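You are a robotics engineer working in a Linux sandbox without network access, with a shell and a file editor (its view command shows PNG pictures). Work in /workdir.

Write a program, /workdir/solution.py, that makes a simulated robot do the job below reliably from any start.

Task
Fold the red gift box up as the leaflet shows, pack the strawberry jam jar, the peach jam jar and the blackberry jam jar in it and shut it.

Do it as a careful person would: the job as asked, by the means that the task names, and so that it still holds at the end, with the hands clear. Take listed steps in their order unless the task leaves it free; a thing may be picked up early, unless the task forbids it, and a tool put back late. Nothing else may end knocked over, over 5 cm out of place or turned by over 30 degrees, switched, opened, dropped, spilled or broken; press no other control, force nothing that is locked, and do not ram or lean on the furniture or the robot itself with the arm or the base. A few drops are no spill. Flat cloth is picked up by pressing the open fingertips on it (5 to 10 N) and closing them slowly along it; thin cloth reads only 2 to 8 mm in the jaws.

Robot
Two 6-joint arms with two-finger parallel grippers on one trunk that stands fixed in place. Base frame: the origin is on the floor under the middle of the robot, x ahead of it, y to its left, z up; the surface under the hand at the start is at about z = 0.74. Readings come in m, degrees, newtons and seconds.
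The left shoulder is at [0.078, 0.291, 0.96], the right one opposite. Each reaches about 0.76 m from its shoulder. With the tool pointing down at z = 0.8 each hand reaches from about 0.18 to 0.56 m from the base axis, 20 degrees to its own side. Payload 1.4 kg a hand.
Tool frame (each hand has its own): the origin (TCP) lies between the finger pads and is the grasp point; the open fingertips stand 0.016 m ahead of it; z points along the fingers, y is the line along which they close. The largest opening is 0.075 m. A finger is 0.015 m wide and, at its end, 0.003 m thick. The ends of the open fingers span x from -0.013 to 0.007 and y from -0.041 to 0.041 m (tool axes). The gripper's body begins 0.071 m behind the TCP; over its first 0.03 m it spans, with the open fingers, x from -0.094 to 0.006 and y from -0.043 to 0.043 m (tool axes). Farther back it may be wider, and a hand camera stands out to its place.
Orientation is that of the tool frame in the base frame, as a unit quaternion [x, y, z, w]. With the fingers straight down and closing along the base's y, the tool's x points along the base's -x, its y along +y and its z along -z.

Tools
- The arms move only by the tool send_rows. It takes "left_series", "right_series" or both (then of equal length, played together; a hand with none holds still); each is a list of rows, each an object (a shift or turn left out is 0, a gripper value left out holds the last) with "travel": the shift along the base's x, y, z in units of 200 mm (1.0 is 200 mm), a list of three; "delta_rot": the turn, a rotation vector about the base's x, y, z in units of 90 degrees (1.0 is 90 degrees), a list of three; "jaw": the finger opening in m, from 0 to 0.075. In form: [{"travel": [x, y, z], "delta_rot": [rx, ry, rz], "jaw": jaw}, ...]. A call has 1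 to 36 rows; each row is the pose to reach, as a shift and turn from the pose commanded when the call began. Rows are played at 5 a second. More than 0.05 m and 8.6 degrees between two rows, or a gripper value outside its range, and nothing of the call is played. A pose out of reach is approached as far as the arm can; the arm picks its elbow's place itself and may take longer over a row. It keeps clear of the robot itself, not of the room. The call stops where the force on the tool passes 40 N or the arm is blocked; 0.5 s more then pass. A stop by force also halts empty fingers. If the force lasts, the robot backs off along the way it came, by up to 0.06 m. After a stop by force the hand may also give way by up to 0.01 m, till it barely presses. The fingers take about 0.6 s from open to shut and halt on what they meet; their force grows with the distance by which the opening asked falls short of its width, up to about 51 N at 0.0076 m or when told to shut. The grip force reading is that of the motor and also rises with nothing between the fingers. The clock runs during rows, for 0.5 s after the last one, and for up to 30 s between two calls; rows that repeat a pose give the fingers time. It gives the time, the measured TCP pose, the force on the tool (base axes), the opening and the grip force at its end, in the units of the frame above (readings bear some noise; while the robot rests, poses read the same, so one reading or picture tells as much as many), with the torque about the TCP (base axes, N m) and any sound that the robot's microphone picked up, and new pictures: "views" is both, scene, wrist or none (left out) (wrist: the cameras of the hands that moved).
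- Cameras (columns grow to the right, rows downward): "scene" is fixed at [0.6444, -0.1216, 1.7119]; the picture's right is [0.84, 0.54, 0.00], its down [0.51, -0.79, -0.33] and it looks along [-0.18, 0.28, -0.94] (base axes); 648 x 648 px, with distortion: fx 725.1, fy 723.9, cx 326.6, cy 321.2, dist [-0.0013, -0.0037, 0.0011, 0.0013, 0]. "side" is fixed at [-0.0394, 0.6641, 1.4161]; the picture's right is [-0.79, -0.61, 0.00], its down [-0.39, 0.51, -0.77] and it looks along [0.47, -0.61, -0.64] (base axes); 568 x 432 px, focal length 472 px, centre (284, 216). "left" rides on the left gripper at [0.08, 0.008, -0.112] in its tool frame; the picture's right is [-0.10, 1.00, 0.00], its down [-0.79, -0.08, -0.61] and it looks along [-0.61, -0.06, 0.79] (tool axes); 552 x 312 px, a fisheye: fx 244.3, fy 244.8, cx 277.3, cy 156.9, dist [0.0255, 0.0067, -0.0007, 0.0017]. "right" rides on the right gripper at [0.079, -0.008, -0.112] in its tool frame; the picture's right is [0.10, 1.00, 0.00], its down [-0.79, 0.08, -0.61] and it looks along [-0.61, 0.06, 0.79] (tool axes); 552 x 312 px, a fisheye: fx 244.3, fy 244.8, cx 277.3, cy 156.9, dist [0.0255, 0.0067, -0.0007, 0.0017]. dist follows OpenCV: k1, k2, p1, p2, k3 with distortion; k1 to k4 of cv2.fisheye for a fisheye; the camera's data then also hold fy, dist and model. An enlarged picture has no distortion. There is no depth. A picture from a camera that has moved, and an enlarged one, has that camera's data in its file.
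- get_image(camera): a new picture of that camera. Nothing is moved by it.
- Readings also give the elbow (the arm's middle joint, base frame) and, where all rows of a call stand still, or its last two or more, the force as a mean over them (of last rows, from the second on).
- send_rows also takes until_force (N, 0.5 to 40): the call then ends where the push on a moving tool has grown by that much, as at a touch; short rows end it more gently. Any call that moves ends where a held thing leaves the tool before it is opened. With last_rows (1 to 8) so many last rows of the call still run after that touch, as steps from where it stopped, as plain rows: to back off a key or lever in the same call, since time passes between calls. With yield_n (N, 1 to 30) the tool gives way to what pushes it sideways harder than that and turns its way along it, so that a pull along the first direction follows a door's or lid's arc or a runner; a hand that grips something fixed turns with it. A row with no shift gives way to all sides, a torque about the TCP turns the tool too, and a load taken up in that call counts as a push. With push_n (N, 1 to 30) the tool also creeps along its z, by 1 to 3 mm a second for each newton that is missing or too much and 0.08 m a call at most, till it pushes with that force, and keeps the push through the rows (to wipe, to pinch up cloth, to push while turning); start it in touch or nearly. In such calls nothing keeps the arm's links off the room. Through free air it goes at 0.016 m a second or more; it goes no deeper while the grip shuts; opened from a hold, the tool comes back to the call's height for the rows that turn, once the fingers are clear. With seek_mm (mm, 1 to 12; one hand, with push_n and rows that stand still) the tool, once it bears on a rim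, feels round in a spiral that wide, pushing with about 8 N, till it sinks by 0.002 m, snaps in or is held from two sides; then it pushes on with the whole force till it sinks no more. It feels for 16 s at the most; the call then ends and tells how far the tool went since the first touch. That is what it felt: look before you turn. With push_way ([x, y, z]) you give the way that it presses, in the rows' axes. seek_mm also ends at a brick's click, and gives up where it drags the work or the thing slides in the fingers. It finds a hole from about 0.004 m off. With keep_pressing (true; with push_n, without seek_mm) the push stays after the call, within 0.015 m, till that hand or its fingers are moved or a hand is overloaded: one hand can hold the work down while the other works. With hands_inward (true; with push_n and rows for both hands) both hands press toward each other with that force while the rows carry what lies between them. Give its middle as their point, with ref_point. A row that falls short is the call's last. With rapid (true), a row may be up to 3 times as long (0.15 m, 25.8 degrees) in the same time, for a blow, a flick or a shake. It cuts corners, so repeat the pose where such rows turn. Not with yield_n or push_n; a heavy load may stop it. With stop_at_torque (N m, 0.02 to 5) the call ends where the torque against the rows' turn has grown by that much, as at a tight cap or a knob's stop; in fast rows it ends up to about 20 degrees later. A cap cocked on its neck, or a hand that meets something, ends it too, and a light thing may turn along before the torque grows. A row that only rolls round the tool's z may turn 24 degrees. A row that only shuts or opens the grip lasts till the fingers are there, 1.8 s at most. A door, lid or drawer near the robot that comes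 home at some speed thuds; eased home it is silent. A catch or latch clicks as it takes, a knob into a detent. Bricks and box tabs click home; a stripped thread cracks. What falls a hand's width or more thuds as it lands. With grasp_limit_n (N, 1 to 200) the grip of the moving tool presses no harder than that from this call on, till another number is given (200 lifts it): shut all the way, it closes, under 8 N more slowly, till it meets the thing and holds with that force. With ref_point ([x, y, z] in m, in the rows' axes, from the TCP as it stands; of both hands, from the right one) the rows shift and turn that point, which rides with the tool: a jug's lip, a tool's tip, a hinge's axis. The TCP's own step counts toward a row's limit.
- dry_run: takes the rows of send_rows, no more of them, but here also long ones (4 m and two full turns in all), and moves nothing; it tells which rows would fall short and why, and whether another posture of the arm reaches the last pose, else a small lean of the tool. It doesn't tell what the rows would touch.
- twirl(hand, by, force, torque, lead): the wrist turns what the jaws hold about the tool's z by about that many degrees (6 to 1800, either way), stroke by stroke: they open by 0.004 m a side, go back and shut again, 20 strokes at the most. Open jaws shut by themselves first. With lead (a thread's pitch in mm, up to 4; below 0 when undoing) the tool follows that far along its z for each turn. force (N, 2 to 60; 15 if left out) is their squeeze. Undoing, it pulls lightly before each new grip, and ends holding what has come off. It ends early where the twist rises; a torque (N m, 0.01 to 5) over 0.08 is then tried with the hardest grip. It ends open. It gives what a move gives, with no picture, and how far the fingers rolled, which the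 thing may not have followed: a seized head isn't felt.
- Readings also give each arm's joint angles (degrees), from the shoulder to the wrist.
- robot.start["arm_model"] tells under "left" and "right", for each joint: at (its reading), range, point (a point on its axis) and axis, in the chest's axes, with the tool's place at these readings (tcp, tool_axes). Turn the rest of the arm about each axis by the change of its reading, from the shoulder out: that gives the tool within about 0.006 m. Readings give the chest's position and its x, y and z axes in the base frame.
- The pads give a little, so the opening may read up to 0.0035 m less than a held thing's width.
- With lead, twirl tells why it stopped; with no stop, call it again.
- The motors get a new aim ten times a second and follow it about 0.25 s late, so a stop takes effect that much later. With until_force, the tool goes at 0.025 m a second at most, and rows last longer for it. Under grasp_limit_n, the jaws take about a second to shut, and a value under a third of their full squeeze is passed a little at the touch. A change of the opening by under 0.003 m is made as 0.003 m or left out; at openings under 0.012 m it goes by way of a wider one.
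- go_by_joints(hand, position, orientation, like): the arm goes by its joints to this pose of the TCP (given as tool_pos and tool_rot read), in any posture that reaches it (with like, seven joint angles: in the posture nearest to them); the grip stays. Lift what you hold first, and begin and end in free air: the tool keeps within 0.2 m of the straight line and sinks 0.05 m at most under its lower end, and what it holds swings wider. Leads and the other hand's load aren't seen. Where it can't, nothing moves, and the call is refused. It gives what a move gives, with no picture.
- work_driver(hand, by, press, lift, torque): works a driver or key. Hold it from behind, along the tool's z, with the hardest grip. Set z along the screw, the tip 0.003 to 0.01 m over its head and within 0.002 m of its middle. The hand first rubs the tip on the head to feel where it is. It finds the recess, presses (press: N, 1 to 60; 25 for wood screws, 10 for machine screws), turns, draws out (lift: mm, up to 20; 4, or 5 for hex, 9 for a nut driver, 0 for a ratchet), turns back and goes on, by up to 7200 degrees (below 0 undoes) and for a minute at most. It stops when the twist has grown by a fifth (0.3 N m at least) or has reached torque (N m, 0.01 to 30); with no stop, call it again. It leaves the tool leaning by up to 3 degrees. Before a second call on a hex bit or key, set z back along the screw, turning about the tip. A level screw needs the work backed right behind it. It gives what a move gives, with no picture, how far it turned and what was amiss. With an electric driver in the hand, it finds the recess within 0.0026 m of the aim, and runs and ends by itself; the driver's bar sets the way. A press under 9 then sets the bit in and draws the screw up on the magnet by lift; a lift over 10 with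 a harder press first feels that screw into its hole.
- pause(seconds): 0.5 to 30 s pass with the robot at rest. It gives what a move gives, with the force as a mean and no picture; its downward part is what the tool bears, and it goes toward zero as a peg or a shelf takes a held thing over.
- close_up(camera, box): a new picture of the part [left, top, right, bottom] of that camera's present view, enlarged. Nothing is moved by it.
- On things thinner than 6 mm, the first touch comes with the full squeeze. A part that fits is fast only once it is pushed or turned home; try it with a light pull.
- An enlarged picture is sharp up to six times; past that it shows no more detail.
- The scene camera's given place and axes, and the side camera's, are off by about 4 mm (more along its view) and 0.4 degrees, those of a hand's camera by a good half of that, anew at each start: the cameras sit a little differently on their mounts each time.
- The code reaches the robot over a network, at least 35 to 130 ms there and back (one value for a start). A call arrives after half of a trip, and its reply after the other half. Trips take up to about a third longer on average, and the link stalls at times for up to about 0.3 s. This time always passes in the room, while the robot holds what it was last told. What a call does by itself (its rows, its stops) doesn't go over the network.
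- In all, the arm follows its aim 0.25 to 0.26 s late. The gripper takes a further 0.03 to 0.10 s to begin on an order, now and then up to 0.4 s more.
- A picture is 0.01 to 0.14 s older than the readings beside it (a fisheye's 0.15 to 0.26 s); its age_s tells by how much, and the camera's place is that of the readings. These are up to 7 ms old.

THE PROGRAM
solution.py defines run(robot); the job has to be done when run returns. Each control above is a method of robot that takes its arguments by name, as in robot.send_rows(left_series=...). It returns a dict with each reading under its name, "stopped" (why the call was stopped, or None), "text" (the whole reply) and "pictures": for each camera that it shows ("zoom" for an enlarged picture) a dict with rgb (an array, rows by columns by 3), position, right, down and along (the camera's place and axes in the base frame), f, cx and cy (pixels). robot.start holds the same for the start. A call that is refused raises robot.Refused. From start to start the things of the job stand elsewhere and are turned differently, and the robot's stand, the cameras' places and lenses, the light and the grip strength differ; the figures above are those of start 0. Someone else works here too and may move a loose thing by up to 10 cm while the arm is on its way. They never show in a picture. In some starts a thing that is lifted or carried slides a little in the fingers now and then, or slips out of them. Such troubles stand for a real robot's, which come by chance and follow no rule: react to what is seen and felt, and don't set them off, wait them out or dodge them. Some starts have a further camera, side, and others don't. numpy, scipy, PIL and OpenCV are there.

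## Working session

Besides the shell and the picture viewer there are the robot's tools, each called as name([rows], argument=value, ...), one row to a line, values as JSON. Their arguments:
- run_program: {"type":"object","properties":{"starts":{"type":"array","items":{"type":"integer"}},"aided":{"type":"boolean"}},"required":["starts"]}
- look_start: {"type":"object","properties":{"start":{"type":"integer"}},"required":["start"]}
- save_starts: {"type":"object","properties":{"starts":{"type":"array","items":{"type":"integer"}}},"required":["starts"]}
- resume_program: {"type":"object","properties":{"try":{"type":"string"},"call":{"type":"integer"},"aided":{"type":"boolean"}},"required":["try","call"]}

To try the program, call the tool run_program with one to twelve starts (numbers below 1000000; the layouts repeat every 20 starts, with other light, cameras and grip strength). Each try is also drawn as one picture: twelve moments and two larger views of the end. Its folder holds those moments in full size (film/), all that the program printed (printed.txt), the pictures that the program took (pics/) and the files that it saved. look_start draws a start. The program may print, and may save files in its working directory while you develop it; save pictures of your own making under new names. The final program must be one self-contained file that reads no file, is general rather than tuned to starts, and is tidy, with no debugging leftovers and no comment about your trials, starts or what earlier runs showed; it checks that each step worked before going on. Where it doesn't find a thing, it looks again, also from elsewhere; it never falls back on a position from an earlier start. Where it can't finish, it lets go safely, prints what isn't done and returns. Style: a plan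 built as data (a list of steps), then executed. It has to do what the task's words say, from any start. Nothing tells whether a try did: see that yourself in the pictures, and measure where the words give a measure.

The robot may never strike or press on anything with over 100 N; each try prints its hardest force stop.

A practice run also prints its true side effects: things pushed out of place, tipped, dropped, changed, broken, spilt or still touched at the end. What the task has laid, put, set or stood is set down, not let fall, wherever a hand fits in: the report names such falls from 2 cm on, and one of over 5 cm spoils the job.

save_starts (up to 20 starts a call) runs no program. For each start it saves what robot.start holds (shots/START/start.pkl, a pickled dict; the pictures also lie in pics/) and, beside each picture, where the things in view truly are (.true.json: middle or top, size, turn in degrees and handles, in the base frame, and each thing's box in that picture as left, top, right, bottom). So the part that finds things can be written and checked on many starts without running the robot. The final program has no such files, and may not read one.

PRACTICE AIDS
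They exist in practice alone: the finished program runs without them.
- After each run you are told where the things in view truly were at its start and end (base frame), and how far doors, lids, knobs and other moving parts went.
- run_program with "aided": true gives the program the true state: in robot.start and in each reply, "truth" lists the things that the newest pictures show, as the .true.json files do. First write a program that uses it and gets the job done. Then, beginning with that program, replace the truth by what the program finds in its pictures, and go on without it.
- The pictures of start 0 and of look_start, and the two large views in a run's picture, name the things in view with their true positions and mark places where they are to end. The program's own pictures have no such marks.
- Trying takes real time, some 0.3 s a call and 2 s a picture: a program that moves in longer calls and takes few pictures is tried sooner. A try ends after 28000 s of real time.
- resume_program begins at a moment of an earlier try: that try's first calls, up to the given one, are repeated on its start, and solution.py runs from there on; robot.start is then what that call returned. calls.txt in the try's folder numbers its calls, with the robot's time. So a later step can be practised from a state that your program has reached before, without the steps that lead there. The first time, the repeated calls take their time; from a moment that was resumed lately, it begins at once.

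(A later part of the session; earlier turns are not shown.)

```bash
cd /workdir/runs/067_start10; cat printed.txt; cut -c1-170 log.txt; ls *.png; cat ../../dev/mont.py | head -20
```

```text
   !! {"right joints allow a turn about the tool's z of": [90.0, -150.0]}
265 572s travel/swing r(209,-26,59) e(3,-1,-2) g59.7 box 0,0,-0,2,1
   !! {"right joints allow a turn about the tool's z of": [90.0, -150.0]}
266 574s _run_code/crease_top r(192,-18,36) e(0,-0,-0) g59.7 box 0,0,-0,2,1
   !! {"right joints allow a turn about the tool's z of": [80.0, -150.0]}
267 575s _run_code/crease_top r(183,-12,18) e(2,-0,-2) g59.7 box 0,0,-0,2,1
   !! {"right joints allow a turn about the tool's z of": [70.0, -170.0]}
268 580s _run_code/crease_top r(71,-11,109) e(4,0,0) g59.7 frontearR=87 outerR=65 topR=11 innerR=48 box -0,-1,-0,2,1
   !! {"right joints allow a turn about the tool's z of": [70.0, -160.0]}
269 585s _run_code/crease_top r(139,-5,41) e(2,0,-2) g7.6 frontearR=85 outerR=37 topR=-1 innerR=18 box -2,-1,-0,1,0
   !! {"right joints allow a turn about the tool's z of": [70.0, -170.0]}
270 586s crease_top/settle r(139,-7,43) e(1,-1,-1) g7.6 box -2,-1,-0,1,1
   !! {"right joints allow a turn about the tool's z of": [70.0, -170.0]}
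271 587s crease_top/settle r(138,-7,43) e(-1,-3,-1) g7.6 box -2,-1,-0,1,1
   !! {"right joints allow a turn about the tool's z of": [70.0, -160.0]}
272 588s crease_top/settle r(139,-7,43) e(2,-0,-0) g7.6 box -2,-1,-0,1,1
   !! {"right joints allow a turn about the tool's z of": [70.0, -170.0]}
273 589s crease_top/settle r(138,-4,44) e(-1,0,1) g7.6 innerR=17 box -2,-1,-0,2,1
   !! {"right joints allow a turn about the tool's z of": [70.0, -170.0]}
274 590s _run_code/crease_top r(138,-5,42) e(1,2,-1) g2.6 outerR=40 topR=-0 innerR=6 box -2,-1,-0,1,1
   !! {"right joints allow a turn about the tool's z of": [70.0, -170.0]}
275 592s pinch/grip r(138,-5,43) e(1,2,-0) g2.3 box -2,-1,-0,1,1
   !! {"right joints allow a turn about the tool's z of": [70.0, -160.0]}
276 596s _run_code/crease_top r(146,-5,6) e(-5,4,2) g2.3 outerR=1 topR=96 box -3,0,1,0,0
   !! {"right joints allow a turn about the tool's z of": [80.0, -160.0]}
277 599s _run_code/crease_top r(133,-4,26) e(2,-0,-2) g30.4 outerR=20 topR=50 innerR=20 box -3,-1,-0,1,0
   !! {"right joints allow a turn about the tool's z of": [70.0, -160.0]}
278 601s _run_code/crease_top r(135,-33,107) e(-3,3,1) g30.4 box -3,-1,-0,1,0
MARK  279 601.8
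   !! {"right joints allow a turn about the tool's z of": [70.0, -170.0]}
280 604s travel/swing r(143,-44,92) e(3,-4,-8) g74.9 box -3,-1,-0,1,0
   !! {"right joints allow a turn about the tool's z of": [70.0, -170.0]}
281 606s _run_code/roll_side r(109,-6,27) e(1,-1,-1) g74.9
   !! {"right joints allow a turn about the tool's z of": [50.0, -180.0]}
282 610s _run_code/roll_side r(81,-6,79) e(1,-2,-6) g74.9 frontearR=88 outerR=81 box -0,0,-0,2,1
   !! {"right joints allow a turn about the tool's z of": [50.0, -180.0]}
283 612s _run_code/roll_side r(85,-12,55) e(1,-7,-11) g46.5 outerR=82 topR=56 innerR=23
   !! {"right joints allow a turn about the tool's z of": [70.0, -170.0]}
284 614s _run_code/roll_side r(73,-12,49) e(-0,-8,-6) g46.2 outerR=89 topR=74 innerR=30
   !! {"right joints allow a turn about the tool's z of": [70.0, -170.0]}
285 616s _run_code/roll_side r(70,-11,42) e(-2,-6,-5) g42.6 frontearR=89 backearR=90 outerR=90 topR=83 innerR=36
   !! {"right joints allow a turn about the tool's z of": [70.0, -170.0]}
286 618s _run_code/roll_side r(76,-10,36) e(-3,-5,1) g29.7 topR=90 innerR=52
   !! {"right joints allow a turn about the tool's z of": [70.0, -170.0]}
287 619s _run_code/roll_side r(82,-8,34) e(-2,-3,4) g18.8 innerR=72
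   !! {"right joints allow a turn about the tool's z of": [70.0, -50.0]}
288 621s _run_code/roll_side r(81,-9,39) e(-6,-2,13) g14.9 topL=82 innerL=98 frontearR=96 backearR=91 outerR=91 topR=78 innerR=89 box -2,1,1,4,2
   !! {"right joints allow a turn about the tool's z of": [70.0, -160.0]}
289 622s _run_code/roll_side r(87,-9,35) e(-3,-1,8) g8.6 topL=81 innerL=100 frontearR=90 backearR=90 topR=67 innerR=113 box -2,1,1,1,0
   !! {"right joints allow a turn about the tool's z of": [70.0, -160.0]}
290 624s pinch/grip r(87,-9,35) e(-3,-1,8) g9.2 box -2,1,1,0,0
   !! {"right joints allow a turn about the tool's z of": [70.0, -170.0]}
291 626s _run_code/roll_side r(86,-9,34) e(-4,-1,6) g9.2 outerR=90 topR=76 innerR=105 box -2,1,1,0,0
   !! {"right joints allow a turn about the tool's z of": [70.0, -170.0], 'heard': 'click'}
292 627s _run_code/roll_side r(85,-10,23) e(-4,-3,-4) g9.6 topR=85 innerR=95 box -2,1,1,0,0
   !! {"right joints allow a turn about the tool's z of": [70.0, -170.0]}
293 628s _run_code/roll_side r(86,-10,23) e(-4,-2,-4) g8.9 box -2,1,1,0,0
MARK  294 629.3
   !! {"left joints allow a turn about the tool's z of": [140.0, -100.0]}
295 631s park/let_go l(-87,2,37) e(-1,-0,-0) g8.9 box -2,1,1,0,0
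   !! {"left joints allow a turn about the tool's z of": [140.0, -100.0]}
296 632s let_go/grip l(-87,4,38) e(-1,2,1) g28.1 topL=80 box -2,1,1,1,0
   !! {"left joints allow a turn about the tool's z of": [150.0, -100.0]}
297 634s park/let_go l(-86,-20,87) e(1,7,3) g28.1 box -2,1,1,1,0
   !! {"left joints allow a turn about the tool's z of": [120.0, -120.0]}
298 637s travel/swing l(-430,-141,223) e(-6,-1,-1) g28.1 box -2,1,1,1,0
   !! {"right joints allow a turn about the tool's z of": [70.0, -170.0]}
301 641s hold_side/carry r(87,-10,24) e(-1,-2,-2) g8.9 box 52,-26,-3,1,0
   !! {"right joints allow a turn about the tool's z of": [70.0, -170.0]}
302 642s hold_side/carry r(87,-10,23) e(-0,-2,-1) g8.9 box -3,0,1,1,0
   !! {"right joints allow a turn about the tool's z of": [70.0, -170.0]}
303 644s _run_code/hold_side r(85,-11,23) e(-2,-0,0) g8.9 box -3,0,1,1,0
   !! {"right joints allow a turn about the tool's z of": [70.0, -170.0]}
304 646s _run_code/let_go r(87,-11,23) e(1,0,0) g8.9 box -3,0,1,1,0
   !! {"right joints allow a turn about the tool's z of": [70.0, -170.0]}
305 647s let_go/grip r(86,-11,22) e(1,-0,-0) g28.1 box -3,0,1,0,0
   !! {"right joints allow a turn about the tool's z of": [70.0, -170.0]}
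306 648s _run_code/let_go r(84,-37,69) e(-1,1,-2) g28.1 box -3,0,1,0,0
MARK  307 649.6
   !! {"right joints allow a turn about the tool's z of": [200.0, -50.0]}
308 657s travel/swing r(328,-108,72) e(1,-1,-1) g66.0
   !! {"right joints allow a turn about the tool's z of": [200.0, -50.0]}
309 659s _run_code/pack_jar r(327,-108,17) e(1,-1,-1) g66.0
   !! {"right joints allow a turn about the tool's z of": [200.0, -50.0]}
310 661s pinch/grip r(326,-108,16) e(0,-0,-2) g40.6
   !! {"right joints allow a turn about the tool's z of": [200.0, -50.0]}
311 663s _run_code/pack_jar r(326,-104,77) e(0,4,-1) g40.6 straw(322,-104,100)t1
   !! {"right joints allow a turn about the tool's z of": [170.0, -70.0]}
312 666s travel/swing r(48,-2,89) e(-4,-5,-4) g40.3 straw(45,-4,112)t1
   !! {"right joints allow a turn about the tool's z of": [170.0, -70.0]}
313 667s _run_code/pack_jar r(50,-3,55) e(-0,-5,-5) g40.3 straw(46,-5,78)t1
   !! {"right joints allow a turn about the tool's z of": [170.0, -70.0]}
314 668s pack_jar/settle r(49,-3,55) e(-1,-4,-3) g40.3
   !! {"right joints allow a turn about the tool's z of": [170.0, -70.0]}
315 669s pack_jar/settle r(50,2,60) e(-0,2,1) g40.3 straw(46,1,82)t0
   !! {"right joints allow a turn about the tool's z of": [170.0, -70.0]}
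316 670s pack_jar/settle r(52,1,58) e(0,-1,-0) g40.3 straw(48,-1,82)t0
   !! {"right joints allow a turn about the tool's z of": [170.0, -70.0]}
317 671s pack_jar/settle r(51,2,59) e(1,1,1) g40.3 straw(47,0,82)t0
   !! {"right joints allow a turn about the tool's z of": [170.0, -70.0]}
318 674s _run_code/pack_jar r(53,3,15) e(2,1,-1) g40.3 straw(50,2,38)t0
   !! {"right joints allow a turn about the tool's z of": [170.0, -70.0]}
319 676s pack_jar/grip r(53,4,14) e(2,2,-1) g52.1
   !! {"right joints allow a turn about the tool's z of": [170.0, -70.0]}
320 678s _run_code/pack_jar r(50,10,90) e(-1,8,3) g52.1
   !! {"right joints allow a turn about the tool's z of": [160.0, -90.0]}
321 681s travel/swing r(311,-36,70) e(1,-1,-4) g66.3
   !! {"right joints allow a turn about the tool's z of": [160.0, -90.0]}
322 683s _run_code/pack_jar r(311,-37,16) e(1,-1,-2) g66.3
   !! {"right joints allow a turn about the tool's z of": [160.0, -90.0]}
323 684s pack_jar/settle r(310,-37,16) e(1,-1,-1) g66.3
   !! {"right joints allow a turn about the tool's z of": [160.0, -90.0]}
324 685s pack_jar/settle r(310,-35,18) e(0,1,1) g66.3
   !! {"right joints allow a turn about the tool's z of": [160.0, -90.0]}
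325 688s pinch/grip r(309,-35,18) e(-0,1,1) g40.3
   !! {"right joints allow a turn about the tool's z of": [160.0, -80.0]}
326 690s _run_code/pack_jar r(308,-31,77) e(-1,5,-1) g40.3 peach(307,-29,98)t1
   !! {"right joints allow a turn about the tool's z of": [160.0, -80.0]}
327 693s travel/swing r(6,0,86) e(2,-2,-7) g40.3 peach(3,-0,108)t1
   !! {"right joints allow a turn about the tool's z of": [160.0, -80.0]}
328 695s _run_code/pack_jar r(7,-0,53) e(4,-2,-6) g40.3 peach(4,-0,76)t1
   !! {"right joints allow a turn about the tool's z of": [160.0, -70.0]}
329 696s pack_jar/settle r(3,-0,57) e(-1,-1,-1) g40.3 peach(-0,-1,78)t0
   !! {"right joints allow a turn about the tool's z of": [160.0, -70.0]}
330 697s pack_jar/settle r(2,-1,57) e(0,-1,-1) g40.3
   !! {"right joints allow a turn about the tool's z of": [160.0, -80.0]}
331 698s pack_jar/settle r(3,-0,57) e(1,-1,-3) g40.3
   !! {"right joints allow a turn about the tool's z of": [160.0, -70.0]}
332 699s pack_jar/settle r(0,2,60) e(-1,1,0) g40.3 peach(-2,1,82)t0
   !! {"right joints allow a turn about the tool's z of": [160.0, -70.0]}
333 702s _run_code/pack_jar r(2,1,16) e(-0,-1,0) g40.3 peach(-1,0,38)t0
   !! {"right joints allow a turn about the tool's z of": [160.0, -70.0]}
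334 704s pack_jar/grip r(2,0,17) e(-1,-2,1) g52.1
   !! {"right joints allow a turn about the tool's z of": [160.0, -70.0]}
335 706s _run_code/pack_jar r(-3,7,90) e(-6,5,3) g52.1
   !! {"right joints allow a turn about the tool's z of": [150.0, -90.0]}
336 712s travel/swing r(294,34,70) e(-0,-4,-3) g66.3
   !! {"right joints allow a turn about the tool's z of": [150.0, -90.0]}
337 714s _run_code/pack_jar r(293,36,17) e(-1,-2,-1) g66.3
   !! {"right joints allow a turn about the tool's z of": [150.0, -90.0]}
338 714s pack_jar/settle r(293,36,16) e(1,-1,-1) g66.3
   !! {"right joints allow a turn about the tool's z of": [160.0, -80.0]}
339 716s pack_jar/settle r(293,37,16) e(-1,-1,-1) g66.3
   !! {"right joints allow a turn about the tool's z of": [150.0, -90.0]}
340 716s pack_jar/settle r(293,39,18) e(1,2,1) g66.3
   !! {"right joints allow a turn about the tool's z of": [160.0, -80.0]}
341 718s pack_jar/settle r(294,35,15) e(-1,-2,-2) g66.3
   !! {"right joints allow a turn about the tool's z of": [160.0, -80.0]}
342 720s pinch/grip r(294,36,15) e(-0,-2,-2) g40.3 black(291,39,40)t0
   !! {"right joints allow a turn about the tool's z of": [160.0, -80.0]}
343 722s _run_code/pack_jar r(293,39,75) e(-0,1,-3) g40.3 black(290,42,98)t0
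   !! {"right joints allow a turn about the tool's z of": [160.0, -80.0]}
344 728s travel/swing r(-44,-3,82) e(1,-5,-11) g40.3 black(-48,-2,106)t1
   !! {"right joints allow a turn about the tool's z of": [160.0, -80.0]}
345 729s _run_code/pack_jar r(-43,-3,52) e(2,-5,-7) g40.3 black(-48,-3,78)t1
   !! {"right joints allow a turn about the tool's z of": [160.0, -80.0]}
346 730s pack_jar/settle r(-44,-2,54) e(3,-2,-4) g40.3
   !! {"right joints allow a turn about the tool's z of": [160.0, -80.0]}
347 731s pack_jar/settle r(-47,1,59) e(-0,1,1) g40.3 black(-51,1,84)t0
   !! {"right joints allow a turn about the tool's z of": [160.0, -80.0]}
348 732s pack_jar/settle r(-47,1,59) e(-2,-1,1) g40.3
   !! {"right joints allow a turn about the tool's z of": [160.0, -80.0]}
349 733s pack_jar/settle r(-46,0,58) e(1,1,-1) g40.3 black(-50,-0,82)t0
   !! {"right joints allow a turn about the tool's z of": [160.0, -80.0]}
350 736s _run_code/pack_jar r(-45,1,15) e(0,-1,-1) g40.3 black(-50,1,40)t0
   !! {"right joints allow a turn about the tool's z of": [160.0, -80.0]}
351 738s pack_jar/grip r(-45,1,14) e(0,-1,-1) g52.1 black(-49,1,38)t0
   !! {"right joints allow a turn about the tool's z of": [160.0, -80.0]}
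352 740s _run_code/pack_jar r(-48,5,94) e(-3,3,6) g52.1
   !! {"right joints allow a turn about the tool's z of": [120.0, -120.0]}
   !! {"right joints allow a turn about the tool's z of": [120.0, -120.0]}
354 749s travel/swing r(608,-164,222) e(-2,1,-2) g52.1
MARK  357 750.4
   !! {"left joints allow a turn about the tool's z of": [150.0, -90.0]}
358 754s travel/swing l(-88,-33,84) e(1,-2,-2) g28.1
   !! {"left joints allow a turn about the tool's z of": [150.0, -90.0]}
359 756s _run_code/hold_side l(-88,-6,32) e(-0,-2,-1) g28.1
   !! {"left joints allow a turn about the tool's z of": [150.0, -90.0]}
360 758s pinch/grip l(-87,-5,32) e(0,-1,-1) g8.9
   !! {"left joints allow a turn about the tool's z of": [150.0, -90.0]}
361 760s _run_code/hold_side l(-87,-4,32) e(-0,1,0) g8.9
   !! {"right joints allow a turn about the tool's z of": [40.0, -40.0]}
362 766s travel/swing r(150,137,110) e(-2,4,-1) g46.2
   !! {"right joints allow a turn about the tool's z of": [180.0, -60.0]}
363 767s _run_code/fold_wing r(120,117,93) e(2,-7,0) g46.2
   !! {"right joints allow a turn about the tool's z of": [160.0, -70.0]}
364 773s _run_code/fold_wing r(69,66,102) e(18,21,-4) g18.2 lid=10 topL=81 wingR=25 box -2,0,0,2,1 straw(49,3,40)t1 peach(-1,0,40)t1 black(-49,0,38)t1
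   !! {"right joints allow a turn about the tool's z of": [160.0, -70.0]}
365 774s _run_code/fold_wing r(60,63,101) e(11,16,-5) g9.6 lid=15 wingR=18 box -2,0,0,1,0 straw(50,3,38)t0
   !! {"right joints allow a turn about the tool's z of": [160.0, -70.0]}
366 776s pinch/grip r(60,64,101) e(11,14,-5) g3.0 lid=16 wingR=8 box -3,-2,-1,1,0 straw(50,3,38)t0 peach(0,0,38)t0
   !! {"left joints allow a turn about the tool's z of": [150.0, -90.0]}
369 778s approach/let_go l(-87,-6,32) e(-1,-0,-0) g8.9 box -3,-2,-1,1,0 black(-50,0,38)t0
   !! {"left joints allow a turn about the tool's z of": [150.0, -90.0]}
370 779s let_go/grip l(-80,2,32) e(-1,-0,-0) g28.1 lid=14 topL=80 wingR=6 box -11,-9,-1,1,1 straw(49,2,38)t1 peach(-1,-0,38)t1 black(-42,2,38)t1
   !! {"left joints allow a turn about the tool's z of": [150.0, -90.0]}
371 781s approach/let_go l(-77,-19,80) e(1,2,-2) g28.1 tuck=16 box -11,-10,-1,1,1
   !! {"left joints allow a turn about the tool's z of": [10.0, -230.0]}
372 788s travel/swing l(-145,104,122) e(-1,1,-4) g45.9 back=73 box -12,-10,-1,1,1
   !! {"left joints allow a turn about the tool's z of": [0.0, -60.0]}
373 789s travel/swing l(-153,95,124) e(-1,-1,-2) g45.9 black(-41,1,38)t1
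   !! {"left joints allow a turn about the tool's z of": [10.0, -220.0]}
374 790s _run_code/fold_wing l(-131,90,103) e(-9,-5,-3) g45.9 wingL=3 box 2,-1,-1,1,0 straw(49,3,38)t0 peach(-1,-0,38)t0
   !! {"left joints allow a turn about the tool's z of": [30.0, -210.0]}
375 795s _run_code/fold_wing l(-56,61,103) e(-6,-2,-3) g18.2 lid=12 wingL=150 wingR=9 box 4,-15,3,0,0 straw(49,0,38)t0 peach(-1,-2,38)t0 black(-42,0,38)t0
   !! {"left joints allow a turn about the tool's z of": [30.0, -210.0]}
376 796s _run_code/fold_wing l(-55,66,103) e(-7,1,-4) g6.3 tuck=14 wingL=172 box 4,-15,3,0,0
   !! {"left joints allow a turn about the tool's z of": [30.0, -210.0]}
377 798s pinch/grip l(-53,65,103) e(-6,1,-4) g5.9 box 3,-14,3,0,0
MARK  380 799.3
   !! {"left joints allow a turn about the tool's z of": [0.0, -230.0]}
381 802s _run_code/free_wing l(-139,63,129) e(0,1,-2) g48.2 wingL=98 wingR=8 box 2,-14,2,1,0 straw(50,-1,38)t0 peach(-0,-4,38)t0
   !! {"right joints allow a turn about the tool's z of": [180.0, -60.0]}
382 806s _run_code/free_wing r(133,66,128) e(-1,1,-3) g48.5 wingR=15 box 4,-19,-1,0,0 straw(49,-0,38)t0 peach(-1,-4,38)t0 black(-42,-2,38)t0
   !! {"right joints allow a turn about the tool's z of": [120.0, -120.0]}
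383 812s travel/swing r(623,-102,220) e(-1,1,-3) g48.5 lid=4 box 4,-19,-1,0,0
MARK  386 813.0
film.png
p01_rolled_scene.png
p02_packed_scene.png
p03_wingR_scene.png
p04_wingL_scene.png
p05_wings_scene.png
import sys,cv2,numpy as np
# mont.py out cols size files...
out,cols,size=sys.argv[1],int(sys.argv[2]),int(sys.argv[3])
ims=[]
for f in sys.argv[4:]:
    im=cv2.imread(f)
    if im is None: continue
    im=np.clip(255*(im/255.)**0.75,0,255).astype(np.uint8)
    s=size/im.shape[1]; im=cv2.resize(im,None,fx=s,fy=s,interpolation=cv2.INTER_AREA if s<1 else cv2.INTER_CUBIC)
    cv2.putText(im,f.split('/')[-1][:-4],(3,16),0,0.5,(0,255,255),1); ims.append(im)
rows=[]
for r in range(0,len(ims),cols):
    g=ims[r:r+cols]; h=max(i.shape[0] for i in g)
    row=np.zeros((h,size*cols,3),np.uint8)
    for j,i in enumerate(g): row[:i.shape[0],j*size:j*size+min(size,i.shape[1])]=i[:,:size]
    rows.append(row)
cv2.imwrite(out,np.vstack(rows))
```

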